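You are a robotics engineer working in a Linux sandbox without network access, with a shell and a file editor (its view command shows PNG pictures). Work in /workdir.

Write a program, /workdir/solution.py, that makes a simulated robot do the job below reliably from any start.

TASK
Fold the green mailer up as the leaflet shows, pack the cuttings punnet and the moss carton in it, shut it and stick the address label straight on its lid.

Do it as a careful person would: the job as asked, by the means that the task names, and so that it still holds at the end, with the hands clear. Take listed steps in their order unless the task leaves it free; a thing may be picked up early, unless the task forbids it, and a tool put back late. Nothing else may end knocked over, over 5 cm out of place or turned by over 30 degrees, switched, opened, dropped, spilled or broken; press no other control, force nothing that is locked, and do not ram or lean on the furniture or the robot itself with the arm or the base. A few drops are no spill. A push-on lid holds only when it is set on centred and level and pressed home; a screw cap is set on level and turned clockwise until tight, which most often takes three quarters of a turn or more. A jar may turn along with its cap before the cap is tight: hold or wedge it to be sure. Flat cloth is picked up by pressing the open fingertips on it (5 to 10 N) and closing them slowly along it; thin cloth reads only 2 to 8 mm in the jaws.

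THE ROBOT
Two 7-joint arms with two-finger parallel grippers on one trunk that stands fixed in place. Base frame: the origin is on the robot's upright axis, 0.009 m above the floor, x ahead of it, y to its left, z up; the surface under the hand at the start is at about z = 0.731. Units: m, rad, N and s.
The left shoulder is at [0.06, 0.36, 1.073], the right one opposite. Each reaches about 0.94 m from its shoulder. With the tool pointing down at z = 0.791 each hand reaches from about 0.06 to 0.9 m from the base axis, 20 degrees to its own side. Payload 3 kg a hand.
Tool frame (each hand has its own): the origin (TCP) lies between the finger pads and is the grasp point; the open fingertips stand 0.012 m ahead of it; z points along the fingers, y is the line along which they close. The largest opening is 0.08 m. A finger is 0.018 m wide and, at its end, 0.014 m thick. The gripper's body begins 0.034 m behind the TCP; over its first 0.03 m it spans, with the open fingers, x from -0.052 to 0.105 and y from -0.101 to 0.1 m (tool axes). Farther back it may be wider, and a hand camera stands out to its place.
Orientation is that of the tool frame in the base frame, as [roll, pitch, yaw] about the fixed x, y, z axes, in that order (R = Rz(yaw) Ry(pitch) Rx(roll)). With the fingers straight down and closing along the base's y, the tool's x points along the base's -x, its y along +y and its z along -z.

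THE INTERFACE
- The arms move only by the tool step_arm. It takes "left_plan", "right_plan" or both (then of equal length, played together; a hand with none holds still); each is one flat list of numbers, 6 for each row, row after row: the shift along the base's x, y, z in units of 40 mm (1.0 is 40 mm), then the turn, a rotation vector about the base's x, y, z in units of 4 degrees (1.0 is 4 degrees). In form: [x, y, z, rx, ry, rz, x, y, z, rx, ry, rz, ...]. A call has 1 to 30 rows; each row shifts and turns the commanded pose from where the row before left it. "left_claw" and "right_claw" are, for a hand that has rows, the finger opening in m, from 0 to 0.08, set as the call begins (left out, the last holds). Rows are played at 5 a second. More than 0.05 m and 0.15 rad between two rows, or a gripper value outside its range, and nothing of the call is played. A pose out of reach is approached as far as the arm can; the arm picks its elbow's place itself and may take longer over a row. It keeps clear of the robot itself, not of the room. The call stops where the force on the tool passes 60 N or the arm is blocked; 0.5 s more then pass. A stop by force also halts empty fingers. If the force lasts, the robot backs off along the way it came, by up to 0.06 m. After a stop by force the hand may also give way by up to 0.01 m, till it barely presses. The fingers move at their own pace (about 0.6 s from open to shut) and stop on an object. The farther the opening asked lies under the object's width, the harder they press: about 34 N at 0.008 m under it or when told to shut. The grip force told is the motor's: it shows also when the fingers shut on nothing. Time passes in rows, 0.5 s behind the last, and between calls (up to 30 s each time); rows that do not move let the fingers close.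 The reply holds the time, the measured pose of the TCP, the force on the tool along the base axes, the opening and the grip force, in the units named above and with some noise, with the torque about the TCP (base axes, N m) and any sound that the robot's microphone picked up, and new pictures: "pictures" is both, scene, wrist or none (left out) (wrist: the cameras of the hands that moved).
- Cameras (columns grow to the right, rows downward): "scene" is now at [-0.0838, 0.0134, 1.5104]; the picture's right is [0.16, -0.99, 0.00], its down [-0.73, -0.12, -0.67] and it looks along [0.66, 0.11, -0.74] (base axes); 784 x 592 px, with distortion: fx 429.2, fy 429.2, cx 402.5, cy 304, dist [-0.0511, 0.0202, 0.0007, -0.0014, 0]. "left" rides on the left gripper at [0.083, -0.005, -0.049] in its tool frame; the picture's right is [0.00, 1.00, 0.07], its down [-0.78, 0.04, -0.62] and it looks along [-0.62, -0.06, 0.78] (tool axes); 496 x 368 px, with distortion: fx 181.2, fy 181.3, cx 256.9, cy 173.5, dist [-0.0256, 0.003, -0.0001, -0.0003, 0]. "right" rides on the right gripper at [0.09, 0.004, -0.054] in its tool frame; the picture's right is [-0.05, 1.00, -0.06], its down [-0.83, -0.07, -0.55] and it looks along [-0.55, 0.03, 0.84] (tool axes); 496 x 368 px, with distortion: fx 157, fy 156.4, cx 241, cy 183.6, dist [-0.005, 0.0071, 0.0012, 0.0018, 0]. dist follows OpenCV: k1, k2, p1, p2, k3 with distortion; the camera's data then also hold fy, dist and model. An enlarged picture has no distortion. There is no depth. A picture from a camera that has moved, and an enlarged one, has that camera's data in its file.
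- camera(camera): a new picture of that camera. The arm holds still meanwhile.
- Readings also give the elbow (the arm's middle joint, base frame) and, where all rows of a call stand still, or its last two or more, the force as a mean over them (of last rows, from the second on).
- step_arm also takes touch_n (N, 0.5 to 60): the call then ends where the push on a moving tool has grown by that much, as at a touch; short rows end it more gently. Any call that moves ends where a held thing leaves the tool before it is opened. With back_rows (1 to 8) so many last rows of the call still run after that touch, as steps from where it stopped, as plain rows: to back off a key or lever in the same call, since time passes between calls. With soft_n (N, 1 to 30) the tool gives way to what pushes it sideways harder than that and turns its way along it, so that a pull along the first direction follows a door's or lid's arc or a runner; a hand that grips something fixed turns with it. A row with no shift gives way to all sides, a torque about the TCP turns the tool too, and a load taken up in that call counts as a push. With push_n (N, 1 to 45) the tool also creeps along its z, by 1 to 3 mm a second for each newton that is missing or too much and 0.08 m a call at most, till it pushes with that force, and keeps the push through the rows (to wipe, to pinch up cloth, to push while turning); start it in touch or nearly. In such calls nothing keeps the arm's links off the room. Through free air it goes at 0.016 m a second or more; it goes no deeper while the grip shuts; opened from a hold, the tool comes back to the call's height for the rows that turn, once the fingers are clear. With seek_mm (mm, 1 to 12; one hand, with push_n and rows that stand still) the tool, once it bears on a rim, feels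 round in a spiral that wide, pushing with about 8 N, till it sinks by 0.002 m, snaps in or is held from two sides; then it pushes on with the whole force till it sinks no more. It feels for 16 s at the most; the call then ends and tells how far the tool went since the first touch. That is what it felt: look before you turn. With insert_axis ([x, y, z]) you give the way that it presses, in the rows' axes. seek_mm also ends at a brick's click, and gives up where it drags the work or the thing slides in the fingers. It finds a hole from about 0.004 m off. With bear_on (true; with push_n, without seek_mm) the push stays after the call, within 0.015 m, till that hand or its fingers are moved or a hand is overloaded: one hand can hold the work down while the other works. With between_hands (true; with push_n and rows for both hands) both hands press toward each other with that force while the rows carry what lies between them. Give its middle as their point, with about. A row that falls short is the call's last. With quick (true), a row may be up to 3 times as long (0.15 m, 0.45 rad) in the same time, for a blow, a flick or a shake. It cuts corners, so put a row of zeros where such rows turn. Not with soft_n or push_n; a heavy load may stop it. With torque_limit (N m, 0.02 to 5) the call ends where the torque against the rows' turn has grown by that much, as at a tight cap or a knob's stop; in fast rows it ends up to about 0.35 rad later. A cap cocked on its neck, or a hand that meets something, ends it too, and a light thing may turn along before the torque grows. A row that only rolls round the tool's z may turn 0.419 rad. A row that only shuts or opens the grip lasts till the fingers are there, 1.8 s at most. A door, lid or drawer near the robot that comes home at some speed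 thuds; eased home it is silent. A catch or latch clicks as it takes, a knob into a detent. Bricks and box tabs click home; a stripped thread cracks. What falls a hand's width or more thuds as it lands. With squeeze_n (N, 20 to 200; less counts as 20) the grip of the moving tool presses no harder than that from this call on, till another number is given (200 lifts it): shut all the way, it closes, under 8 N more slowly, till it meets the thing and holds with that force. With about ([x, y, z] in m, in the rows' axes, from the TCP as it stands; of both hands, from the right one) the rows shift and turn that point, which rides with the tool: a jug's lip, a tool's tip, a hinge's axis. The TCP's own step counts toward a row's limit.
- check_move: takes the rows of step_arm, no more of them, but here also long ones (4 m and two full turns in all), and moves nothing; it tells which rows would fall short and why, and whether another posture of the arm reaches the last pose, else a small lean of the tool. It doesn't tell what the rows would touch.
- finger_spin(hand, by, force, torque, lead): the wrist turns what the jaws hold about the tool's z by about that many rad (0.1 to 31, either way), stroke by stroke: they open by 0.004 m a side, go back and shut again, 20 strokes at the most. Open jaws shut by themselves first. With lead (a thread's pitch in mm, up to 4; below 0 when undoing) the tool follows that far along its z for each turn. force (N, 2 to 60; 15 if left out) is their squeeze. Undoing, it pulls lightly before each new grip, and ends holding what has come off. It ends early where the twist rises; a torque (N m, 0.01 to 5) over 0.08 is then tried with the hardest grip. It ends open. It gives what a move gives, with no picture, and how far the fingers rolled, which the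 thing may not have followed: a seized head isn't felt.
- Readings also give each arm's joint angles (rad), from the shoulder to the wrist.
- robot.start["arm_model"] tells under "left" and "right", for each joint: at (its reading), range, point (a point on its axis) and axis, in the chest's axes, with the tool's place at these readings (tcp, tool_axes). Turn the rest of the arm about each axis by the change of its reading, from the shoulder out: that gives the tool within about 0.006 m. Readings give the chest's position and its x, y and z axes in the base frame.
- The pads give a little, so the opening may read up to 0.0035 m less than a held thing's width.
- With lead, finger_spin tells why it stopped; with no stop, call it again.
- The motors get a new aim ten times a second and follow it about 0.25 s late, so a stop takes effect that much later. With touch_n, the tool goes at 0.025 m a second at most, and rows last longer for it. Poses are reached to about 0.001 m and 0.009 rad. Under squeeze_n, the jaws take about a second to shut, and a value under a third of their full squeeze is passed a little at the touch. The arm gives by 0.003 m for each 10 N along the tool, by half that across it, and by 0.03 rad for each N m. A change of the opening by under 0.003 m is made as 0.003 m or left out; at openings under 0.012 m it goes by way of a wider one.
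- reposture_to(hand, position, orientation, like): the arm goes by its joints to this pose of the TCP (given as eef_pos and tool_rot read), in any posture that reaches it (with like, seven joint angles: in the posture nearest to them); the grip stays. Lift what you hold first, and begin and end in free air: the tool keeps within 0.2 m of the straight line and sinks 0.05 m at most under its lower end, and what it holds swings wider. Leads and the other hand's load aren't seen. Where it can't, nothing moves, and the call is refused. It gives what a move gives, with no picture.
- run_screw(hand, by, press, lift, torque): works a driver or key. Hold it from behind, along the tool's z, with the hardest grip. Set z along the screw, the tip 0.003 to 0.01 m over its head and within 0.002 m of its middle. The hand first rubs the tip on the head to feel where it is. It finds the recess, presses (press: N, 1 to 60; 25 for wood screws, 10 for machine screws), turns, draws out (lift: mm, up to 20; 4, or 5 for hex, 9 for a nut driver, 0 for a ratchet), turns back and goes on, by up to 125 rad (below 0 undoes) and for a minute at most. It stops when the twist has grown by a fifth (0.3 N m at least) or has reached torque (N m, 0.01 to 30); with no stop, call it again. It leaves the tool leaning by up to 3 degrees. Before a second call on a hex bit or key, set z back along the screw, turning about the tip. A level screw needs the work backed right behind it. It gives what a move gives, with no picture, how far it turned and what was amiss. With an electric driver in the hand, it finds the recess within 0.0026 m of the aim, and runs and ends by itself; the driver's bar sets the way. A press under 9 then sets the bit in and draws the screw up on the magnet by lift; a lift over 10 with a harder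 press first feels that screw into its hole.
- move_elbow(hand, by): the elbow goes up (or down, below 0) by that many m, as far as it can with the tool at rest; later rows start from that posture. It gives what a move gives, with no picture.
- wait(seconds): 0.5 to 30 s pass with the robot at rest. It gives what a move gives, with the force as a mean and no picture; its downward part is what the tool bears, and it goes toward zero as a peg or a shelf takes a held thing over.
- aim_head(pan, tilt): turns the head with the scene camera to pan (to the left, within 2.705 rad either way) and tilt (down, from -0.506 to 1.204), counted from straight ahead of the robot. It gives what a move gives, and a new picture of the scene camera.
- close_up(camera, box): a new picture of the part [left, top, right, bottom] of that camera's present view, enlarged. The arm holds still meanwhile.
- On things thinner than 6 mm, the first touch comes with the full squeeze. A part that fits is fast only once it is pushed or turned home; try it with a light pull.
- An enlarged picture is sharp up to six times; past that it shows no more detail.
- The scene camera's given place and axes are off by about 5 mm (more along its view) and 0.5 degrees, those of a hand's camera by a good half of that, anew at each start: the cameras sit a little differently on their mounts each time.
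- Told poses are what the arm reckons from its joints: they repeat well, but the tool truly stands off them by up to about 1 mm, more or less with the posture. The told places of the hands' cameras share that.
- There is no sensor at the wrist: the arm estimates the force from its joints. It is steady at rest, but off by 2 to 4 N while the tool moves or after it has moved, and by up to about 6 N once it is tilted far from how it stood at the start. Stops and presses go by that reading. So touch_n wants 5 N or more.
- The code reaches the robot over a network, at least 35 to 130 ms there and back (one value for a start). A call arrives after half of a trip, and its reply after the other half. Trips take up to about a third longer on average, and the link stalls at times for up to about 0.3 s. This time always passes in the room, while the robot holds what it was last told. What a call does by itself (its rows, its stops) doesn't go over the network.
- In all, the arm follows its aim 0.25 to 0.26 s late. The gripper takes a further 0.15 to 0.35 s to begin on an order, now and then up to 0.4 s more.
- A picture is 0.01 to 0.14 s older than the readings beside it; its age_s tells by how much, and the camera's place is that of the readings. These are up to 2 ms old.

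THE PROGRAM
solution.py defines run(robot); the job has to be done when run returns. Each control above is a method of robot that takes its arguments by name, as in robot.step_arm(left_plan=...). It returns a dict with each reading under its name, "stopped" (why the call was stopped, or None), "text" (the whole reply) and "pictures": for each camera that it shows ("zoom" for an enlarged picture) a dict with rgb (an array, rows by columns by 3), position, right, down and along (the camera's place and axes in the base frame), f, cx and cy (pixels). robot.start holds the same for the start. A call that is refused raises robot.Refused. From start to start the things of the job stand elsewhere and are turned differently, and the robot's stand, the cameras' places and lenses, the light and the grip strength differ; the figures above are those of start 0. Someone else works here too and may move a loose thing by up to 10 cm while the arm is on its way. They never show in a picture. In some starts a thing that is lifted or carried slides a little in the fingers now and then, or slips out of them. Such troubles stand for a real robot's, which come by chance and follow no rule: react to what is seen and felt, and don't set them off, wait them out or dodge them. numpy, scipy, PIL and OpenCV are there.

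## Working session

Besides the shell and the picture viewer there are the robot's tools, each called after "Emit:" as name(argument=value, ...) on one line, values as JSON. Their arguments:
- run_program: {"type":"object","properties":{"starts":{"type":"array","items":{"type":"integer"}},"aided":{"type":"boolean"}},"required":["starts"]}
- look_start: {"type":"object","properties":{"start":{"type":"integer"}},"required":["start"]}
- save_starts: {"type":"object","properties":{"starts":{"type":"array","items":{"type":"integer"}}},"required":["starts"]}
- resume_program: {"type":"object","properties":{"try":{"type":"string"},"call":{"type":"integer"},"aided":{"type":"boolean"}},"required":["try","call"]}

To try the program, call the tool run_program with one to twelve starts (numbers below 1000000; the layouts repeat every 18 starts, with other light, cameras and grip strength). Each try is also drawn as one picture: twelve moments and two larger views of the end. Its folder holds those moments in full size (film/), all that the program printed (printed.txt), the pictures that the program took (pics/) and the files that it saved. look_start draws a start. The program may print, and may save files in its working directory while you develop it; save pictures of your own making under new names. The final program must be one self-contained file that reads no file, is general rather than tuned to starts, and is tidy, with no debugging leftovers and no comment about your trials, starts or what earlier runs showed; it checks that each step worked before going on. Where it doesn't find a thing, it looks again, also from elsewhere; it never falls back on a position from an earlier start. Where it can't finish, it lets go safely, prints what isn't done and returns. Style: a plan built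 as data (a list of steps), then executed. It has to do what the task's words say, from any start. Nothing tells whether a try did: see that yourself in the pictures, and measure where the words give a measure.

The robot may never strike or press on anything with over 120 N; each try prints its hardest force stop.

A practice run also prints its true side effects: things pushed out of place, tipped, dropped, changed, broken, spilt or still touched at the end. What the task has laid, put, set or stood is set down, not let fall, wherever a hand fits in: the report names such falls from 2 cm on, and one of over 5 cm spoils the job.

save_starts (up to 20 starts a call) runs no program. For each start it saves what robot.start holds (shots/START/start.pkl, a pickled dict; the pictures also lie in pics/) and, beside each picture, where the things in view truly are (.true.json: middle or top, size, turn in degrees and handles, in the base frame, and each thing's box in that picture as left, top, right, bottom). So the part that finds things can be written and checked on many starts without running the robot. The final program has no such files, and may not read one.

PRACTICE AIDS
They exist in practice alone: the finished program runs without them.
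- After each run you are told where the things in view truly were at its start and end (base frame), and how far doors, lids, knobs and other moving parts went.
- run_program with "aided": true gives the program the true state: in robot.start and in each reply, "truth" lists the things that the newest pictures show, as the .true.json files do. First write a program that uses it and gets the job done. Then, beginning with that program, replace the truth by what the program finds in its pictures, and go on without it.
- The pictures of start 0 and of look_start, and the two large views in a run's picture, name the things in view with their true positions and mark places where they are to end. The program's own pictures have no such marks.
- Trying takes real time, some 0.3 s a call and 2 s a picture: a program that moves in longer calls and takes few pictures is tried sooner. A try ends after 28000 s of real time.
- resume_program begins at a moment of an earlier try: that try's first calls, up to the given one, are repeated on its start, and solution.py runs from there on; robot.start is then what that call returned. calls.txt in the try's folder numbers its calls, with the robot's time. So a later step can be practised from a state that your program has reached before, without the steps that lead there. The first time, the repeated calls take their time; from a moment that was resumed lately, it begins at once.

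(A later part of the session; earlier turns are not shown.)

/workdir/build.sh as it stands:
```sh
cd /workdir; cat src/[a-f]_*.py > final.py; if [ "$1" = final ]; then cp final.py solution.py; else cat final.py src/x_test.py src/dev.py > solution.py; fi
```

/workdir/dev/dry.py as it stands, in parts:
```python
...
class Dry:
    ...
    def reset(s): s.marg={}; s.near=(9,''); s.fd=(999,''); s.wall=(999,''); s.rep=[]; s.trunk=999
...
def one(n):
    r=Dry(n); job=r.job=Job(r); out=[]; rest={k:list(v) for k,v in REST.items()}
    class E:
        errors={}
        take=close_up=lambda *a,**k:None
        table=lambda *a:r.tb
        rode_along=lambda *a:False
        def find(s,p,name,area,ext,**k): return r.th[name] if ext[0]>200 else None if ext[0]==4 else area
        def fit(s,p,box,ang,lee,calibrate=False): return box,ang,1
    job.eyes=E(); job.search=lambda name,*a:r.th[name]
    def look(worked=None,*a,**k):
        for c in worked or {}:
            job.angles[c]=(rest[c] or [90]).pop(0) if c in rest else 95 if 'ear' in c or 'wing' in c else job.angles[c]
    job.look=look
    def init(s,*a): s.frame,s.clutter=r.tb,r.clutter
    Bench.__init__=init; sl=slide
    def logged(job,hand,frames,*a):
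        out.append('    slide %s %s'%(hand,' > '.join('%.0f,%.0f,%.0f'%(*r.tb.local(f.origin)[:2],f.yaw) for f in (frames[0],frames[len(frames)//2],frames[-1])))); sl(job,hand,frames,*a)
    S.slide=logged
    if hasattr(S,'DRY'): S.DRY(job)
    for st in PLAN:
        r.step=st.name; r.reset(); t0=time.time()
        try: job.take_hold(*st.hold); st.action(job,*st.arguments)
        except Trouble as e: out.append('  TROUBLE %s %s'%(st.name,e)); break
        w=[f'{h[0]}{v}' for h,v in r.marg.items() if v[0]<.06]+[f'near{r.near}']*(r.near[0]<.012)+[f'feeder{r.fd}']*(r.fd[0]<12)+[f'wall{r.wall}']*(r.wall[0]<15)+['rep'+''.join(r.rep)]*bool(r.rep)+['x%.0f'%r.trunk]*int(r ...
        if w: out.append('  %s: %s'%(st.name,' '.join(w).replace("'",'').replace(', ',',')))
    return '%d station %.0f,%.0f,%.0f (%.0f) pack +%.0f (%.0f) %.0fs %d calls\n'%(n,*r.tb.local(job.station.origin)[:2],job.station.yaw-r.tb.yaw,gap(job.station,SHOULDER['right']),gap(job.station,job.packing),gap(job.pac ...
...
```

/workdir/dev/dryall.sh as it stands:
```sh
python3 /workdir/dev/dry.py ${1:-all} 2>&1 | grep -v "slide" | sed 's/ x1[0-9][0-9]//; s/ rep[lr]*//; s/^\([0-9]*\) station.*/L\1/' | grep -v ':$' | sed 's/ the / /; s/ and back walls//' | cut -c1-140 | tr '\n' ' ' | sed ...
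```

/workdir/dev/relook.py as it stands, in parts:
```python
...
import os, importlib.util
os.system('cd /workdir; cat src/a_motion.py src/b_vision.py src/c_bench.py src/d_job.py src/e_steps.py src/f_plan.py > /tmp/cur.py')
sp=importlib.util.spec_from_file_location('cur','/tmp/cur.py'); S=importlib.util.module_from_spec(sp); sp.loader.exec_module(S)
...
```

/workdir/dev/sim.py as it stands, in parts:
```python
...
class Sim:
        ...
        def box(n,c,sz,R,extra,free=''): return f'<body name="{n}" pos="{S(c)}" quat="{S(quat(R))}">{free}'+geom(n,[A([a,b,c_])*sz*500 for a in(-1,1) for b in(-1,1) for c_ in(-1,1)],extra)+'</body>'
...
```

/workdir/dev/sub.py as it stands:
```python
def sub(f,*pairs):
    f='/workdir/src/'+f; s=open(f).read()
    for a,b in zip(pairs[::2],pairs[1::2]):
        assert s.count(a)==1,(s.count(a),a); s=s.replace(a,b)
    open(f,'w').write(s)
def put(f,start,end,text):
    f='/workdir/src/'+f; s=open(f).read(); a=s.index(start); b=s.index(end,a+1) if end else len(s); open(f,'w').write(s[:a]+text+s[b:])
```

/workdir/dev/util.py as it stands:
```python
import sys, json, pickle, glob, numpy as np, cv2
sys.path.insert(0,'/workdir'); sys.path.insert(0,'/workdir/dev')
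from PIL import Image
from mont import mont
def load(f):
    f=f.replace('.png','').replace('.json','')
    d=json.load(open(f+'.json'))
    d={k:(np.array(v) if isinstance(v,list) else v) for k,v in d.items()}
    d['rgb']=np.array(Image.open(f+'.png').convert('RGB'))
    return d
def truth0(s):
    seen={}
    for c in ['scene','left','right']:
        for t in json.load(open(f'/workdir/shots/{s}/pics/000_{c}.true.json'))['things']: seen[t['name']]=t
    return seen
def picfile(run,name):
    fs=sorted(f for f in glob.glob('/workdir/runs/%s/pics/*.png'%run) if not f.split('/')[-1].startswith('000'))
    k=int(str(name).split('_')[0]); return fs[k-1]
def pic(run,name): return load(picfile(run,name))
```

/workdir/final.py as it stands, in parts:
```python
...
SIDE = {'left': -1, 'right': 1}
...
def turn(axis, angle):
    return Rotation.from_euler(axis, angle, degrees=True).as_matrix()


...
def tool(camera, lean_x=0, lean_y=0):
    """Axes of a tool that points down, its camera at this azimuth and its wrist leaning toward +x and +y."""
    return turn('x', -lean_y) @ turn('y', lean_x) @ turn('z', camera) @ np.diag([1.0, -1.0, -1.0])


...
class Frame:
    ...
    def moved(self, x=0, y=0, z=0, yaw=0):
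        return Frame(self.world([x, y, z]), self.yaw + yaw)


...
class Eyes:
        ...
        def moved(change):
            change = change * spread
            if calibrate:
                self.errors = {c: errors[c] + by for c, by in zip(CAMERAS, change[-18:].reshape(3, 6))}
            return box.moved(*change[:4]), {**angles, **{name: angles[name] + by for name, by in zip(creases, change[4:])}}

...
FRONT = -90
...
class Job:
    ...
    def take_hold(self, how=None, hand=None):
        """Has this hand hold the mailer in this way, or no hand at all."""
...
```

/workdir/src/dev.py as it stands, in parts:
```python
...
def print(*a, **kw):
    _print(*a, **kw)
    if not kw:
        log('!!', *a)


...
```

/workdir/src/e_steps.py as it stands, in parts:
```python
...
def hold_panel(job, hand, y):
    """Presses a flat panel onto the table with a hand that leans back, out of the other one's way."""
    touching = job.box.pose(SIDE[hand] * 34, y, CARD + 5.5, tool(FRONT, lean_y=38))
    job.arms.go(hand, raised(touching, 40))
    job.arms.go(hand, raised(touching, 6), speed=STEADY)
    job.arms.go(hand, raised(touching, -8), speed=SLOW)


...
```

```bash
cd /workdir && cat runs/053_start115/log.txt | cut -c1-330 | head -120; cat dev/sim.py | head -70
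```

```text
0 0s STEP 0 find the things | before: 0 0
5 7s   find mailer 001_scene True [-3.  4.] 1
14 26s   calib 0.91 (array([ 0.1,  0.7, -0.2]), -0.4)
15 26s   find feeder 005_scene True [-0. -4.] 0
16 26s   find punnet 006_scene True [-1. -0.] 1
17 26s   find carton 007_scene True [-1. -1.] 0
18 26s STEP 1 choose where to work | before: 2 1
18 26s STEP 2 make room at the punnet | before: 0 0
21 36s   find punnet 009_right True [ 2. -2.] -1
30 55s   find punnet 010_right True [-1. -1.] 0
30 55s STEP 3 make room at the carton | before: 3 8
31 57s   q step [ 0.14  0.34  0.06  2.22 -0.03  0.58 -0.03]
32 61s   q step [-0.38  0.16  0.51  2.54 -0.17  0.47 -2.83]
33 61s   find carton 011_right True [ 1. -0.] -1
34 62s   q step [-0.37  0.16  0.51  2.54 -0.17  0.47 -2.83]
35 64s   q step [-0.39  0.14  0.47  2.57 -0.13  0.46 -2.68]
36 64s   find carton 012_right True [ 1. -0.] -1
37 68s   q step [ 0.22  0.4  -0.27  2.44 -1.71 -0.03 -1.18]
38 70s   q step [ 0.2   0.43 -0.25  2.41 -1.78 -0.03 -1.1 ]
39 71s   q step [ 0.19  0.43 -0.24  2.41 -1.8  -0.02 -1.09]
40 76s   q step [-0.54  0.57  0.45  2.22 -0.56  0.46 -2.43]
41 77s   q step [-0.6   0.48  0.52  2.25 -0.48  0.52 -2.48]
42 78s   q step [-0.7   0.31  0.66  2.27 -0.31  0.65 -2.6 ]
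43 80s   q step [-0.7   0.31  0.66  2.27 -0.31  0.65 -2.6 ]
44 80s   q step [-0.66  0.38  0.61  2.26 -0.39  0.6  -2.55]
45 80s   find carton 013_right True [2. 1.] -1
45 80s STEP 4 bring the mailer to the edge | before: 2 12
52 92s   look 014 0.86 d=0.8,0.2,0.4 
61 102s   look 017 0.85 d=0.1,0.3,-0.1 
65 104s   look 020 0.87 d=0.0,1.0,-0.1 
74 112s   look 023 0.86 d=0.4,0.2,-0.1 
78 114s   look 026 0.85 d=0.4,0.5,-0.1 
87 122s   look 029 0.87 d=0.6,-0.1,0.4 
87 122s STEP 5 tune the cameras | before: 15 2
105 148s   calib 0.92 (array([ 0.5,  0.3, -0.2]), -0.3)
105 148s STEP 6 crease the front and back walls | before: 2 2
106 150s   q step [-0.2   0.28 -0.03  2.15  0.02  0.72 -1.97]
107 153s   q step [-0.01  0.29 -0.22  2.15  0.1   0.71 -0.46]
108 155s   q step [ 0.24  0.77 -0.09  1.61  0.05  1.43 -0.03]
109 156s   q step [ 0.23  0.84 -0.08  1.58  0.05  1.38 -0.04]
110 158s   q step [ 0.23  0.86 -0.08  1.57  0.05  1.38 -0.04]
111 159s   q step [ 0.01  0.42  0.66  2.05 -0.37  0.78 -0.5 ]
112 160s   q step [ 0.01  0.42  0.66  2.05 -0.37  0.78 -0.51]
115 160s   look 039 0.85 d=0.4,-1.1,0.3 
116 164s   q step [ 0.84  0.85  0.05  1.83 -1.16  0.08  0.55]
117 167s   q step [ 0.67  0.76  0.18  1.83 -1.04  0.18  0.3 ]
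119 174s   q step [ 0.85  0.79  0.05  1.87 -1.14  0.1   0.55]
120 175s   q step [ 0.77  0.67  0.16  1.94 -1.05  0.17  0.42]
123 175s   look 042 0.74 d=0.4,-0.3,-0.3 fw=29 
124 178s   q step [ 0.22  0.86 -0.08  1.44  0.05  1.49 -0.03]
125 179s   q step [ 0.2   1.   -0.08  1.18  0.07  1.63 -0.01]
126 180s   q step [ 0.2   1.07 -0.07  1.15  0.07  1.59 -0.01]
127 182s   q step [ 0.2   1.09 -0.07  1.13  0.07  1.59 -0.01]
130 182s   look 045 0.81 d=0.4,-0.3,-0.1 
131 184s   q step [ 0.8   0.77  0.08  1.88 -1.1   0.1   0.44]
132 190s   > right hand out of reach, approached as far as the arm can: row 24 (row 24: the arm would meet the other arm; short by 0.005 m and 0.0 rad)
132 190s   q step [ 0.49  0.68  0.31  1.76 -0.85  0.29 -0.05]
132 190s !! Could not crease the front and back walls: a pose is out of reach for the right hand
133 190s   > right hand out of reach, approached as far as the arm can: row 1 (row 1: the arm would meet the other arm; short by 0.004 m and 0.0 rad)
133 190s !! The right hand is hindered: a pose is out of reach for the right hand
143 210s   q step [-0.39 -0.26  0.07  2.23  0.02  1.18 -0.33]
144 212s   q step [-0.33  0.28  0.1   2.14 -0.04  0.72 -0.33]
145 214s   q step [ 0.02  0.79  0.16  1.58 -0.1   1.45  0.09]
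146 215s   q step [ 0.02  0.86  0.16  1.56 -0.1   1.4   0.09]
147 217s   q step [ 0.02  0.88  0.16  1.54 -0.1   1.4   0.09]
148 218s   q step [-0.54 -0.35  0.33  2.29  0.11  1.19 -0.27]
149 222s   q step [ 0.    0.46  0.67  2.   -0.41  0.81 -0.53]
152 222s   look 048 0.82 d=-0.2,-0.7,-0.4 fw=36 bw=21 
153 228s   q step [ 0.03  0.87  0.16  1.43 -0.1   1.51  0.08]
154 230s   q step [-0.29  0.26  0.08  2.18 -0.03  0.71 -0.33]
155 232s   q step [-0.26  0.3   0.04  2.12 -0.02  0.72 -0.11]
156 234s   q step [-0.04  0.43  0.67  2.05 -0.39  0.78 -0.56]
157 235s   q step [ 0.04  0.74  0.61  1.54 -0.48  1.   -0.88]
158 236s   q step [-0.04  1.02  0.74  1.54 -0.37  0.62 -1.  ]
159 238s   q step [ 0.08  1.05  0.62  1.47 -0.42  0.64 -0.92]
160 240s   > stopped in row 6 (right hand): the force on the tool passed its limit 
160 240s   q step [ 0.08  1.1   0.62  1.45 -0.42  0.62 -0.94]
160 240s !! Could not crease the front and back walls: stopped in row 6 (right hand): the force on the tool passed its limit at 102 N (the readings are from after the stop); the commanded pose is now the measured one
171 259s   q step [-0.52 -0.34  0.23  2.29  0.08  1.18 -0.32]
172 260s   q step [-0.47  0.31  0.25  2.12 -0.11  0.72 -0.05]
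173 262s   q step [-0.11  1.    0.31  1.24 -0.11  1.59  0.28]
174 264s   q step [-0.1   1.06  0.3   1.22 -0.11  1.55  0.27]
175 265s   q step [-0.09  1.08  0.29  1.2  -0.11  1.55  0.27]
176 266s   q step [-0.56 -0.36  0.34  2.3   0.13  1.18 -0.29]
177 270s   q step [ 0.03  0.74  0.61  1.55 -0.48  1.   -0.88]
180 270s   look 051 0.83 d=0.0,-1.4,-0.3 
181 273s   q step [-0.07  1.11  0.29  1.02 -0.11  1.69  0.26]
182 275s   q step [-0.45  0.42  0.26  1.96 -0.14  0.79 -0.02]
183 276s   q step [-0.47  0.32  0.26  2.11 -0.12  0.73 -0.04]
184 278s   q step [ 0.03  0.74  0.61  1.56 -0.47  1.   -0.88]
185 279s   q step [ 0.03  0.74  0.61  1.54 -0.48  1.01 -0.89]
186 281s   q step [-0.03  1.01  0.73  1.54 -0.34  0.62 -1.03]
187 282s   q step [ 0.01  1.11  0.68  1.49 -0.36  0.57 -1.05]
188 284s   q step [ 0.01  1.13  0.68  1.48 -0.36  0.56 -1.06]
191 284s   look 054 0.87 d=1.0,-0.8,-0.0 
191 284s STEP 7 raise the back wall | before: 22 34
196 287s   look 057 0.87 d=1.0,-0.7,-0.1 
197 291s   > left hand out of reach, approached as far as the arm can: row 8 (row 8: the arm is stretched; short by 0.021 m and 0.0 rad)
197 291s !! Could not raise the back wall: a pose is out of reach for the left hand
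198 293s   > left hand out of reach, approached as far as the arm can: row 4 (row 4: the arm is stretched; short by 0.011 m and 0.0 rad)
198 293s !! The left hand is hindered: a pose is out of reach for the left hand
217 324s   look 060 0.86 d=0.3,-0.7,-0.1 
218 328s   > left hand out of reach, approached as far as the arm can: row 8 (row 8: the arm is stretched; short by 0.024 m and 0.0 rad)
218 328s !! Could not raise the back wall: a pose is out of reach for the left hand
219 330s   > left hand out of reach, approached as far as the arm can: row 4 (row 4: the arm is stretched; short by 0.011 m and 0.0 rad)
219 330s !! The left hand is hindered: a pose is out of reach for the left hand
239 363s   look 063 0.87 d=1.0,-0.6,-0.2 
240 367s   > left hand out of reach, approached as far as the arm can: row 8 (row 8: the arm is stretched; short by 0.023 m and 0.0 rad)
240 367s !! Could not raise the back wall: a pose is out of reach for the left hand
241 368s   > left hand out of reach, approached as far as the arm can: row 5 (row 5: the arm is stretched; short by 0.011 m and 0.0 rad)
241 368s !! The left hand is hindered: a pose is out of reach for the left hand
260 398s   look 066 0.87 d=0.1,-0.9,-0.1 
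261 402s   > left hand out of reach, approached as far as the arm can: row 8 (row 8: the arm is stretched; short by 0.025 m and 0.0 rad)
261 402s !! Could not raise the back wall: a pose is out of reach for the left hand
262 403s   > left hand out of reach, approached as far as the arm can: row 4 (row 4: the arm is stretched; short by 0.011 m and 0.0 rad)
262 403s !! The left hand is hindered: a pose is out of reach for the left hand
271 423s !! Not done: raise the back wall, raise the front wall, fold the right ears in, fold the left ears in, set the back wall upright, roll the right wall in, roll the left wall in, fold the left wing, turn the box back, fold the right wing, draw the box near, fold the tuck flap, pack the punnet, pack the carton, shut the li
271 423s END
"""Offline replica: floating compliant hands + mailer, kinematic arms for reach checks."""
import sys,pickle,copy; sys.path[:0]=['/workdir','/workdir/dev']
import numpy as np, mujoco, cv2
from scipy.spatial.transform import Rotation as Rot
from scipy.spatial import ConvexHull
from util import truth0
A=np.array; HANDS=('left','right')
def rect(x0,x1,y0,y1): return [(x0,y0),(x1,y0),(x1,y1),(x0,y1)]
P={'base':(None,(0,0),None,rect(-88,88,-51.5,51.5),0),
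 'fw':('base',(0,-51.5),(0,-1),rect(-85.5,85.5,-114.5,-51.5),171),
 'bw':('base',(0,51.5),(0,1),rect(-85.5,85.5,51.5,114.5),171),
 'l':('bw',(0,114.5),(0,1),rect(-78,78,114.5,213.5),156),
 'tf':('l',(0,213.5),(0,1),[(-73,213.5),(73,213.5),(73,251),(67,265),(53,271),(-53,271),(-67,265),(-73,251)],146)}
for n,s in (('r',1),('l',-1)):
    M=lambda pts,t=1:[(s*x,t*y) for x,y in pts]
    for e,t in (('f',-1),('b',1)):
        P[n+e+'e']=(e+'w',(s*84.5,t*80),(s,0),M([(85.5,54.5),(128,54.5),(132,58.5),(132,97),(108,111.5),(85.5,113)],t),58)
    P[n+'ow']=('base',(s*88,0),(s,0),M(rect(88,151,-53,53)),106)
    P[n+'wt']=(n+'ow',(s*151,0),(s,0),M(rect(151,158,-49,49)),100)
    P[n+'iw']=(n+'wt',(s*158,0),(s,0),M([(158,-48.7),(218.7,-46.3),(218.7,46.3),(158,48.7)]),98)
    P[n+'lw']=('l',(s*76,160),(s,0),M([(78,117),(85,118),(100,125),(120,144),(131,160),(131,189.5),(78,208)]),91)
FULL={'f':'front','b':'back','e':'ear','w':'wall'}
def fullname(k):
    if k in('fw','bw','l','tf'): return {'fw':'front wall','bw':'back wall','l':'lid','tf':'tuck flap'}[k]
    return {'r':'right ','l':'left '}[k[0]]+{'fe':'front ear','be':'back ear','ow':'outer wall','wt':'wall top','iw':'inner wall','lw':'lid wing'}[k[1:]]
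def lay(rows): return [(x,y,12-w) for w,x0,x1,y0,y1 in rows for x in(x0,x1) for y in(y0,y1)]
HP={'body':lay([(46,-16,16,-97,97),(52,-19,19,-102,102),(100,-27,27,-102,102),(112,-31,31,-90,90)]),
    'block':lay([(46,-52,-32,-14,14),(82,-52,-32,-14,14)]),'cam':lay([(55,70,105,-14,14),(90,70,105,-14,14)]),
    'stick':[(x,y,12-w) for x,w in((25,90),(25,102),(80,75),(80,87)) for y in(-8,8)],
    'pilot':lay([(115,30,88,-22,22),(160,30,88,-22,22)]),
    'wrist':[(r*np.cos(a),r*np.sin(a),12-w) for w,r in((112,44),(140,55),(290,55)) for a in np.arange(10)*np.pi/5]}
FING=lambda s:[(x,s*y,z) for x,y,z in lay([(0,-8.4,8.4,0,12.8),(.6,-9,9,0,13.3),(17,-9,9,0,13.3)])]
ROOT=lambda s:[(x,s*y,z) for x,y,z in lay([(15,-9,9,.5,13.3),(30,-10.5,10.5,.5,21.5),(38,-11.5,11.5,.5,24.5),(46,-11.5,11.5,.5,24.5)])]
def S(v): return ' '.join('%.6g'%x for x in np.ravel(v))
def quat(R): return Rot.from_matrix(R).as_quat()[[3,0,1,2]]
def segd(a,b,c,d):
    t=np.linspace(0,1,9)[:,None]
    return np.linalg.norm((a+(b-a)*t)[:,None]-(c+(d-c)*t)[None],axis=2).min()
def rod(a,t):
    K=A([[0,-a[2],a[1]],[a[2],0,-a[0]],[-a[1],a[0],0]]); return np.eye(3)+np.sin(t)*K+(1-np.cos(t))*K@K
class Arm:
    def __init__(s,m,chest):
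        s.q0=A(m['at']); s.q=s.q0.copy(); s.rg=A(m['range']); s.pt=A(m['point'])+chest; s.ax=A(m['axis']); s.ax/=np.linalg.norm(s.ax,axis=1)[:,None]
        s.tcp=A(m['tcp'])+chest; s.R0=Rot.from_matrix(A(m['tool_axes']).T).as_matrix()
    def fk(s,q):
        R=np.eye(3); t=np.zeros(3); ps=[];ax=[]
        for i in range(7):
            ps.append(R@s.pt[i]+t); ax.append(R@s.ax[i]); Q=rod(s.ax[i],q[i]-s.q0[i]); t=t+R@(s.pt[i]-Q@s.pt[i]); R=R@Q
        return R@s.tcp+t,R@s.R0,A(ps),A(ax)
    def ik(s,p,R,n=12):
        q=s.q
        for it in range(n):
            a,B,ps,ax=s.fk(q); e=np.r_[p-a,.3*Rot.from_matrix(R@B.T).as_rotvec()]
            if it>1 and np.abs(e).max()<3e-4: break
            J=np.vstack([np.cross(ax,a-ps).T,.3*ax.T])
            lo,hi=q-s.rg[:,0],s.rg[:,1]-q
            g=np.clip(.3-lo,0,1)-np.clip(.3-hi,0,1); g[2]-=.02*q[2]
            Ji=J.T@np.linalg.inv(J@J.T+1e-4*np.eye(6)); dq=Ji@e+(g-Ji@J@g)*(.5 if it<n-4 else 0)
            q=np.clip(q+dq*min(1,.25/np.abs(dq).max()),*s.rg.T)
        s.q=q; return np.abs(e).max()
    def caps(s):
        a,B,ps,ax=s.fk(s.q); z=B[:,2]; u=ax[4]*np.sign(ax[4]@(ps[3]-ps[4])); n=ax[5]; W=ps[4]
        return {'column':(ps[1]-[0,0,.333],ps[1]-[0,0,.05],.065),'shoulder':(ps[1]-.06*ax[1],ps[1]+.06*ax[1],.065),'upper':(ps[1],ps[3],.06),'elbow':(ps[3]-.06*ax[3],ps[3]+.06*ax[3],.06),'fore':(W+.36*u,W+.21*u,.06),'side+':(W+.075*n+.14*u,W+.085*n,.04),'side-':(W-.075*n+.14*u,W-.085*n,.04),'w6':(W,a-.207*z,.052),'wrist':(a-.14*z,a-.25*z,.045),'pilot':(a-.128*z,a-.128*z+.06*B[:,0],.03),'body':(a-.066*z-.072*B[:,1],a-.066*z+.072*B[:,1],.033),'cam':(a-.06*z-.04*B[:,0],a-.06*z+.088*B[:,0],.02)}
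class Refused(Exception): pass
class Sim:
    Refused=Refused
    def __init__(s,start=1,pose=None,edge=75,mu=.85,muc=.35,verbose=True):
        st=pickle.load(open(f'/workdir/shots/{start}/start.pkl','rb')); T=truth0(start); s.T=T; s.verbose=verbose
        m=T['green mailer']; z=s.z=m['foot_top_z'][0]; pose=pose or (*m['centre'][:2],m['yaw']); RB=Rot.from_euler('z',pose[2],degrees=True).as_matrix()
        s.mesh={}
```

```bash
cd /workdir/dev && python3 - <<'E'
from sub import *
sub('e_steps.py', "CARD + 5.5, tool(FRONT, lean_y=38))", "CARD + 5.5, turn('z', -SIDE[hand] * 18) @ tool(FRONT, lean_y=38))")
E
cd /workdir; TR="crease the front" python3 dev/dry.py 7,1,16 | cut -c1-170 | grep -E "\(-?0\.0[0-9]*, '|station"; cat dev/drift.py | head -30
```

```text
    r [  71 -127   36] [ 0.3 -0.3  0.9] cam-94 [ 1.   0.7 -0.1  2.  -0.9  0.   0.4] (0.588, 6) (0.029, 'elbow/w6') 
7 station 250,76,0 (770) pack +95 (690) 773s 369 calls
1 station 220,76,0 (667) pack +0 (667) 781s 372 calls
16 station 230,76,0 (673) pack +0 (673) 784s 372 calls
import pickle,numpy as np,glob,sys
sys.path.insert(0,'/workdir')
from final import *
for r in sorted(sum((glob.glob('/workdir/runs/%s_*/data.pkl'%a) for a in sys.argv[1:]),[])):
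    o=''
    for d in pickle.load(open(r,'rb')):
        if d['kind']=='state' and d['index'] in(7,9,12,13,14,15,16,17,20):
            s=d['state']; st=Frame(*s['station' if d['index']<17 else 'packing']); b=Frame(*s['box']); o+=' %d:%d,%d,%d'%(d['index'],*st.local(b.origin)[:2].round(),round(wrapped(b.yaw-st.yaw)))
            if d['index']==7: o='(%.0f %.0f)'%(gap(st,SHOULDER['right']),Frame(*s['table']).local(st.origin)[1])+o
    print(r.split('/')[-2][4:],o)
```

```bash
cd /workdir && grep -n "turn('z', -SIDE" src/e_steps.py; python3 dev/drift.py 052
```

```text
12:    touching = job.box.pose(SIDE[hand] * 34, y, CARD + 5.5, turn('z', -SIDE[hand] * 18) @ tool(FRONT, lean_y=38))
```

```bash
cd /workdir && ls runs/053_start115 | head; sed -n '130,136p;196,200p' runs/053_start115/calls.txt | cut -c1-400; grep -rh "out of reach" runs/*/printed.txt runs/*/log.txt 2>/dev/null | grep approached | cut -c1-330 | sed 's/^[0-9]* [0-9]*s *> //' | sort | uniq -c | sort -rn | head -30
```

```text
calls.txt
data.pkl
film
film.png
log.txt
pics
printed.txt
solution.py
130 181.9 s camera
131 184.3 s step_arm
132 189.7 s step_arm
133 190.5 s step_arm
134 192.3 s step_arm
135 194.2 s step_arm
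136 195.0 s step_arm
196 287.4 s camera
197 290.9 s step_arm
198 293.1 s step_arm
199 294.9 s step_arm
200 297.6 s step_arm
      4 right hand out of reach, approached as far as the arm can: row 2 (row 
      4 right hand out of reach, approached as far as the arm can: row 1 (row 
      3 left hand out of reach, approached as far as the arm can: row 4 (row 4: the arm is stretched; short by 0.011 m and 0.0 rad)
      2 right hand out of reach, approached as far as the arm can: row 9 (row 
      1 right hand out of reach, approached as far as the arm can: row 6 (row 
      1 right hand out of reach, approached as far as the arm can: row 5 (row 5: the arm is stretched; short by 0.003 m and 0.07 rad)
      1 right hand out of reach, approached as far as the arm can: row 3 (row 3: the arm is stretched; short by 0.036 m and 0.0 rad)
      1 right hand out of reach, approached as far as the arm can: row 24 (row 24: the arm would meet the other arm; short by 0.005 m and 0.0 rad)
      1 right hand out of reach, approached as far as the arm can: row 14 (row 14: the arm is stretched; short by 0.025 m and 0.0 rad)
      1 right hand out of reach, approached as far as the arm can: row 14 (row
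      1 right hand out of reach, approached as far as the arm can: row 1 (row 1: the arm would meet the other arm; short by 0.004 m and 0.0 rad)
      1 right hand out of reach, approached as far as the arm can: row 1 (row 1: the arm is stretched; short by 0.011 m and 0.07 rad)
      1 left hand out of reach, approached as far as the arm can: row 8 (row 8: the arm is stretched; short by 0.025 m and 0.0 rad)
      1 left hand out of reach, approached as far as the arm can: row 8 (row 8: the arm is stretched; short by 0.024 m and 0.0 rad)
      1 left hand out of reach, approached as far as the arm can: row 8 (row 8: the arm is stretched; short by 0.023 m and 0.0 rad)
      1 left hand out of reach, approached as far as the arm can: row 8 (row 8: the arm is stretched; short by 0.021 m and 0.0 rad)
      1 left hand out of reach, approached as far as the arm can: row 5 (row 5: the arm is stretched; short by 0.011 m and 0.0 rad)
      1 63  (478, 144, 748, -97.0, 13) [2, 0, 0] [0, 0, 0] bw=13 fw=27 right hand out of reach, approached as far as the arm can: row 6 (row 6: joint 1 at its end (1 is at the shoulder); short by 0.017 m and 0.0 rad)
      1 48  (497, 143, 777, -99.0, 51) [0, -2, 18] [-2, 1, 0] bw=50 fw=61 right hand out of reach, approached as far as the arm can: row 24 (row 24: the arm would meet the other arm; short by 0.004 m and 0.0 rad)
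      1   TEXT ['right hand out of reach, approached as far as the arm can: row 19 (row 19: the arm would meet the other arm; short by 0.021 m and 0.122 rad)']
      1   TEXT ['right hand out of reach, approached as far as the arm can: row 18 (row 18: the arm would meet the other arm; short by 0.005 m and 0.035 rad)']
      1   TEXT ['right hand out of reach, approached as far as the arm can: row 1 (row 1: the arm would meet the other arm; short by 0.01 m and 0.0 rad)']
      1   TEXT ['left hand out of reach, approached as far as the arm can: row 6 (row 6: the arm would meet the other arm; short by 0.003 m and 0.0 rad)']
      1   TEXT ['left hand out of reach, approached as far as the arm can: row 11 (row 11: the arm would meet the other arm; short by 0.016 m and 0.105 rad)']
      1   TEXT ["left hand out of reach, approached as far as the arm can: row 8 (row 8: the arm would meet the robot's body; short by 0.011 m and 0.017 rad)"]
```

```bash
cd /workdir && python3 dev/drift.py 046 047 048 049 050 051 053 | cut -c1-170; cat runs/054_start117/log.txt | cut -c1-150 | head -60
```

```text
start0 (749 76) 7:-3,17,2 9:-4,23,3 12:-6,23,2 13:-7,26,3 14:-7,26,3 15:-7,26,2 16:-5,25,2 17:-12,29,2 20:-13,29,1
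start2 (850 72) 7:1,13,4 9:2,14,6 12:1,15,6 13:1,14,6 14:0,15,6 15:0,15,5 16:3,16,6 17:-15,30,6 20:-13,32,6
start3 (714 76) 7:0,9,2 9:-1,15,3 12:-4,15,3 13:-5,18,3 14:-6,19,2 15:-5,18,2 16:-3,21,2 17:-11,19,2 20:-9,24,3
start4 (863 64) 7:-2,13,1 9:-3,17,3 12:-5,18,2 13:-5,18,2 14:-6,17,1 15:-5,17,1 16:-3,17,1 17:-11,19,1 20:-6,23,2
start5 (760 76) 7:-2,23,2 9:-5,30,3 12:-7,30,2 13:-7,27,2 14:-7,27,2 15:-6,26,2 16:-5,27,1 17:-11,28,2 20:-11,28,2
start6 (741 80) 7:1,20,2 9:1,28,3 12:0,29,2 13:-1,29,2 14:-2,31,2 15:-2,30,1 16:1,30,2 17:-13,33,2 20:-12,33,2
start10 (727 76) 7:2,20,5 9:2,23,8 12:0,24,7 13:-1,24,7 14:-2,24,7 15:-2,25,7 16:0,26,7 17:-14,29,7 20:-9,29,7
start11 (704 76) 7:2,14,4 9:1,18,6 12:-1,17,5 13:-2,20,5 14:-2,22,4 15:-3,23,4 16:-1,21,4 17:-21,21,4 20:-20,24,3
start12 (722 76) 7:0,11,1 9:0,16,2 12:-2,16,2 13:-4,22,2 14:-5,22,1 15:-2,21,2 16:-2,22,1 17:-12,22,0 20:-10,22,0
start13 (691 76) 7:1,16,0 9:0,20,2 12:-2,20,1 13:-3,18,2 14:-3,20,2 15:-3,21,2 16:-2,20,1 17:-7,20,1 20:-7,21,1
start14 (805 100) 7:-1,10,1 9:-5,16,2 12:-7,16,2 13:-9,14,2 14:-9,15,2 15:-10,14,2 16:-9,15,2 17:-11,21,2
start15 (769 96) 7:-2,14,1 9:-3,24,1 12:-4,24,0 13:-4,23,0 14:-4,24,-1 15:-4,23,-1 16:-2,23,-1 17:-10,21,-1 20:-6,22,0
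start16 (673 76) 7:-1,14,2 9:-2,20,3 12:-3,19,3 13:-4,20,3 14:-4,22,3 15:-4,21,3 16:-3,21,2 17:-3,21,2 20:3,23,2
start17 (663 76) 7:2,14,4 9:0,16,6 12:-1,14,5 13:-2,14,6 14:-1,13,5 15:0,12,5 16:2,13,5 17:2,13,5 20:4,12,4
start22 (861 64) 7:0,16,5 9:-2,20,8 12:-3,18,7 13:-4,15,8 14:-4,16,8 15:-4,16,8
start7 (772 76) 7:-4,13,1 9:-5,18,2 12:-8,15,2 13:-8,12,2 14:-9,9,2 15:-9,8,2 16:-10,9,1 17:-13,5,1 20:-17,1,-1
start8 (813 76) 7:-2,18,3 9:-2,23,6 12:-4,23,5 13:-3,21,5 14:-2,21,5 15:-3,21,5 16:-3,20,4 17:-13,31,4 20:-16,32,4
start9 (632 80) 7:1,12,3 9:1,16,5 12:0,15,4 13:-2,16,4 14:-2,18,4 15:-2,19,4 16:1,21,4 17:1,21,4 20:9,24,6
start22  15:-4,16,8
start10 
start14  20:-11,20,3
start22  15:-4,16,8 16:0,0,0 17:-136,0,0
start109 (670 76) 7:1,9,1 9:-1,15,2 12:-3,15,2 13:-4,18,1 14:-5,19,1 15:-5,18,2 16:-5,18,2 17:-4,18,1 20:-3,17,1
start115 (792 76) 7:1,72,15
start117 
1 50s STEP 4 bring the mailer to the edge | before: 0 0
4 51s p1 r 56,405,258 g76 F1,-3,-1 o3,1,0
7 54s p3 r -200,573,368 g80 F2,-1,0 o3,-1,1
10 57s p5 l 120,0,129 g80 F2,0,0 o0,-3,0
13 57s   look 007 0.88 d=-0.2,-0.2,0.1 
16 59s p10 l 120,0,10 g72 F1,1,0 o1,-1,1
19 61s p12 l 120,0,3 g72 F3,1,1 o2,-2,-1
22 62s p14 l 120,0,3 g72 F10,5,18 o2,-2,-1
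25 64s p16 l 142,37,3 g72 F-7,-4,11 o1,-2,-1 box=17,1,1,7,0
28 66s p18 l 174,87,3 g72 F-5,-7,13 o0,-3,0 box=60,7,1,20,0
31 68s p20 l 156,117,3 g71 F11,-5,20 o-1,-2,0 box=67,5,1,26,0
34 70s p22 l 150,136,3 g72 F1,-7,14 o-1,-1,-1 box=83,7,1,33,0
37 72s p24 l 145,160,3 g72 F4,-7,16 o-2,0,0 box=108,17,1,44,0
40 73s p26 l 133,176,3 g72 F5,-8,16 o-1,-3,0 box=114,25,1,48,0
43 74s p28 l 134,179,43 g72 F1,0,1 o0,-2,-1
46 75s p30 l 135,179,129 g72 F2,1,-1 o-1,-2,1
49 75s   look 032 0.21 d=-33.5,21.1,-41.9 FAILED
49 75s !! Could not bring the mailer to the edge: the mailer does not look as it should
56 97s !! Not done: bring the mailer to the edge, tune the cameras, crease the front and back walls, raise the back wall, raise the front wall, fold t
56 97s END
```

```bash
cd /workdir && python3 - <<'E'
s=open('dev/dry.py').read()
s=s.replace("        r.step=st.name; r.reset(); t0=time.time()\n","        r.step=st.name; r.reset(); t0=time.time()\n        if st.name=='raise the back wall' and 'DRIFT' in os.environ: dy,da=eval(os.environ['DRIFT']); job.box=job.box.moved(-2,dy,0,da); job.take_hold()\n")
open('dev/dry.py','w').write(s)
E
DRIFT=24,7 sh dev/dryall.sh all | sed 's/make room at [a-z]*: feeder([-0-9a-z,]*)//g; s/ L/\nL/g'
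```

```text
L0 fold right ears in: feeder(10,wrist)
L1 fold right wing: wall(-8,body)
L2 raise back wall: feeder(-1,pilot) raise front wall: feeder(-1,cam) fold right ears in: feeder(3,wrist) fold left ears in: feeder(-1,pilot) roll right wall in: feeder(-1,cam)
L3 fold right wing: wall(-17,body) stick label on: wall(11,cam)
L4  fold right ears in: feeder(4,body)
L5  12s cpu raise back wall: feeder(-2,cam) raise front wall: feeder(-12,cam) fold right ears in: feeder(10,wrist) fold left ears in: feeder(-2,cam) roll right wall in: feeder(-12,cam) fold right wing: wall(-8,body) shut lid: wall(14,body)
L6  raise back wall: feeder(-9,pilot) raise front wall: feeder(-4,cam) fold right ears in: feeder(2,wrist) fold left ears in: feeder(-9,pilot) roll right wall in: feeder(-4,cam) fold right wing: wall(2,body) shut lid: wall(6,body)
L7 raise back wall: l(-0.428,2) near(0.007,body/cam) feeder(7,pilot) raise front wall: l(-0.42,2) feeder(8,pilot) fold right ears in: feeder(6,wrist) fold left ears in: l(-0.442,2) feeder(7,pilot) set back wall upright: l(-0.496,2) roll right wall in: l(-0.464,2) near(-0.017,side-/body) feeder(8,pilot) roll left wall in: l(-0.451,2) fold left wing: l(-0.447,2) fold right wing: l(-1.433,1) near(-0.061,w6/body) wall(-17,body) draw box near: l(-1.414,1) near(-0.098,w6/column) fold tuck flap: l(-1.416,1) near(-0.058,wrist/column) wall(12,body) shut lid: l(-1.419,1) near(-0.088,w6/column) wall(5,body) set box clear: l(-1.37,2) near(0.002,side-/shoulder) stick label on: l(-0.561,2) near(-0.056,side+/body) wall(6,cam) press label down: l(-0.489,2)
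L8 fold right ears in: feeder(8,wrist) fold right wing: wall(-14,body) fold tuck flap: wall(4,body) shut lid: wall(-12,body) stick label on: wall(6,cam)
L9 fold right wing: wall(1,body) pack punnet: feeder(11,body)
L10 raise back wall: feeder(7,cam) raise front wall: feeder(0,cam) fold right ears in: feeder(2,wrist) fold left ears in: feeder(7,cam) roll right wall in: feeder(0,cam) fold right wing: wall(-6,body) shut lid: wall(-1,body)
L11 fold right wing: wall(-16,body) stick label on: wall(8,cam)
L12 bring mailer to the edge: feeder(6,body) raise back wall: feeder(-2,cam) raise front wall: feeder(-3,cam) fold right ears in: feeder(-1,wrist) fold left ears in: feeder(-2,cam) roll right wall in: feeder(-3,cam) roll left wall in: near(0.007,side-/side+) fold right wing: wall(5,body) pack punnet: feeder(6,body)
L13 raise front wall: feeder(8,cam) fold right ears in: feeder(5,wrist) roll right wall in: feeder(8,cam) fold right wing: wall(-17,body) stick label on: wall(12,cam)
L14  raise back wall: feeder(4,pilot) raise front wall: feeder(3,cam) fold right ears in: feeder(3,wrist) fold left ears in: feeder(4,pilot) roll right wall in: feeder(3,cam) fold right wing: wall(-2,body) shut lid: wall(-1,body)
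L15 raise back wall: feeder(-11,cam) raise front wall: feeder(-13,cam) fold right ears in: feeder(2,wrist) fold left ears in: feeder(-11,cam) roll right wall in: feeder(-13,cam) fold right wing: wall(5,body) stick label on: wall(6,cam)
L16  fold right wing: wall(-10,body) stick label on: near(0.008,wrist/body)
L17  raise front wall: feeder(2,cam) fold right ears in: feeder(7,wrist) roll right wall in: feeder(2,cam) fold right wing: wall(-8,body) pack punnet: wall(4,body) 
```

```bash
cd /workdir && cp -r src /tmp/src_052 && cat dev/relook.py | head -50; python3 - <<'E'
import pickle,glob,numpy as np
for r in sorted(glob.glob('/workdir/runs/0[45]*/data.pkl')):
    D=pickle.load(open(r,'rb'))
    o=[ '%d:%s'%(d['index'],','.join('%.0f'%d['state']['angles'][k] for k in ('front wall','back wall','lid','tuck flap'))) for d in D if d['kind']=='state' and d['state']['angles']['lid']>70]
    if o: print(r.split('/')[-2],*o)
E
```

```text
"""python3 dev/relook.py 'runglob' [step substring] [draw]: replays Job.look offline with final.py and compares with the truth."""
from util import *
import os, importlib.util
os.system('cd /workdir; cat src/a_motion.py src/b_vision.py src/c_bench.py src/d_job.py src/e_steps.py src/f_plan.py > /tmp/cur.py')
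sp=importlib.util.spec_from_file_location('cur','/tmp/cur.py'); S=importlib.util.module_from_spec(sp); sp.loader.exec_module(S)
def short(k): return ''.join(w[0] for w in k.split())
def looks(pattern, step=''):
    for f in sorted(glob.glob('/workdir/runs/%s/data.pkl'%pattern)):
        for d in pickle.load(open(f,'rb')):
            if d['kind']=='look' and step in d['step']: yield f.split('/')[-2],d
def mkjob(run,d):
    job=S.Job.__new__(S.Job); job.eyes=S.Eyes(None); job.eyes.errors=dict(d['errors']); job.box=S.Frame(*d['box']); job.angles=dict(d['angles'])
    job.pics={c:S.Picture(c,pic(run,f)) for c,f in zip(S.CAMERAS,d['files'])}; job.eyes.take=lambda c: job.pics[c]; return job
def true_state(job,d):
    T=d['T']; t=T['green mailer']
    return S.Frame([*1000*np.array(t['centre'][:2]),job.box.origin[2]],t['yaw']),{k:(T[k]['now'] if k in T else v) for k,v in job.angles.items()}
def report(job,d,keys=(),tol=6):
    b,a=true_state(job,d); o='d=%.1f,%.1f,%.1f%s'%(*job.box.local(b.origin)[:2],S.wrapped(b.yaw-job.box.yaw),'' if 'green mailer' in d['fresh'] else '?')
    return o+''.join(' %s=%.0f%s(%.0f)'%(short(k),a[k],'' if k in d['fresh'] else '?',job.angles[k]) for k in a if k in keys or (abs(a[k]-job.angles[k])>tol and k in d['fresh']))
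def draw(job,box=None,angles=None,size=(496,368)):
    out=[]
    for c,p in job.pics.items():
        im=np.clip(p.rgb*1.8,0,255).astype(np.uint8); k=3; im=cv2.resize(im,None,fx=k,fy=k,interpolation=cv2.INTER_CUBIC); F=job.eyes.faces(p,box or job.box,angles or job.angles)
        for z,o in F.values(): cv2.polylines(im,[np.round((o+.5)*k).astype(np.int32)],True,(255,0,255),1)
        pts=np.vstack([o for _,o in F.values()])*k; lo=np.clip(pts.min(0)-60,0,None).astype(int); hi=(pts.max(0)+60).astype(int)
        out.append(cv2.resize(im[lo[1]:hi[1],lo[0]:hi[0]] if im[lo[1]:hi[1],lo[0]:hi[0]].size else im,size,interpolation=cv2.INTER_AREA))
    return np.hstack(out)
if __name__=='__main__':
    rows=[]
    for run,d in looks(sys.argv[1],sys.argv[2] if len(sys.argv)>2 else ''):
        job=mkjob(run,d)
        try: job.look(d['worked'],d.get('states',({},))); f=''
        except S.Trouble: f='FAILED'
        print(run,d['files'][0][:3],d['step'][:22],report(job,d,d['worked'] or ()),f); len(sys.argv)>3 and rows.append(draw(job))
    if len(sys.argv)>3: Image.fromarray(np.vstack(rows[:4])).save('/tmp/m.png')
045_start1 21:90,92,87,90 22:88,92,86,90 23:89,92,86,90
046_start0 21:90,92,88,90 22:88,92,86,90 23:88,92,86,90
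046_start2 21:90,91,86,90 22:89,91,86,90 23:89,92,86,90
046_start3 21:89,92,87,90 22:89,92,87,90 23:89,92,86,90
046_start5 21:90,91,87,90 22:88,92,86,90 23:88,92,86,90
047_start10 21:89,92,87,90 22:89,92,86,90 23:89,92,86,90
047_start11 21:89,92,86,90 22:88,92,86,90 23:88,92,86,90
047_start12 21:89,91,87,90 22:90,91,88,90 23:90,91,88,90
047_start13 21:90,91,87,90 22:89,92,86,90 23:89,92,86,90
047_start15 21:90,92,87,90 22:89,91,86,90 23:88,92,86,88
047_start16 21:89,92,87,90 22:89,92,86,90 23:89,92,86,90
047_start17 21:89,92,86,90 22:88,92,85,90 23:88,92,85,90
047_start7 21:90,91,87,90 22:89,91,87,90 23:89,91,87,90
047_start8 21:89,91,91,90 22:88,92,92,90 23:88,91,94,90
047_start9 21:90,91,87,90 22:89,92,86,90 23:89,92,85,90
053_start109 22:89,92,87,90 23:88,92,85,90 24:88,92,85,90
```

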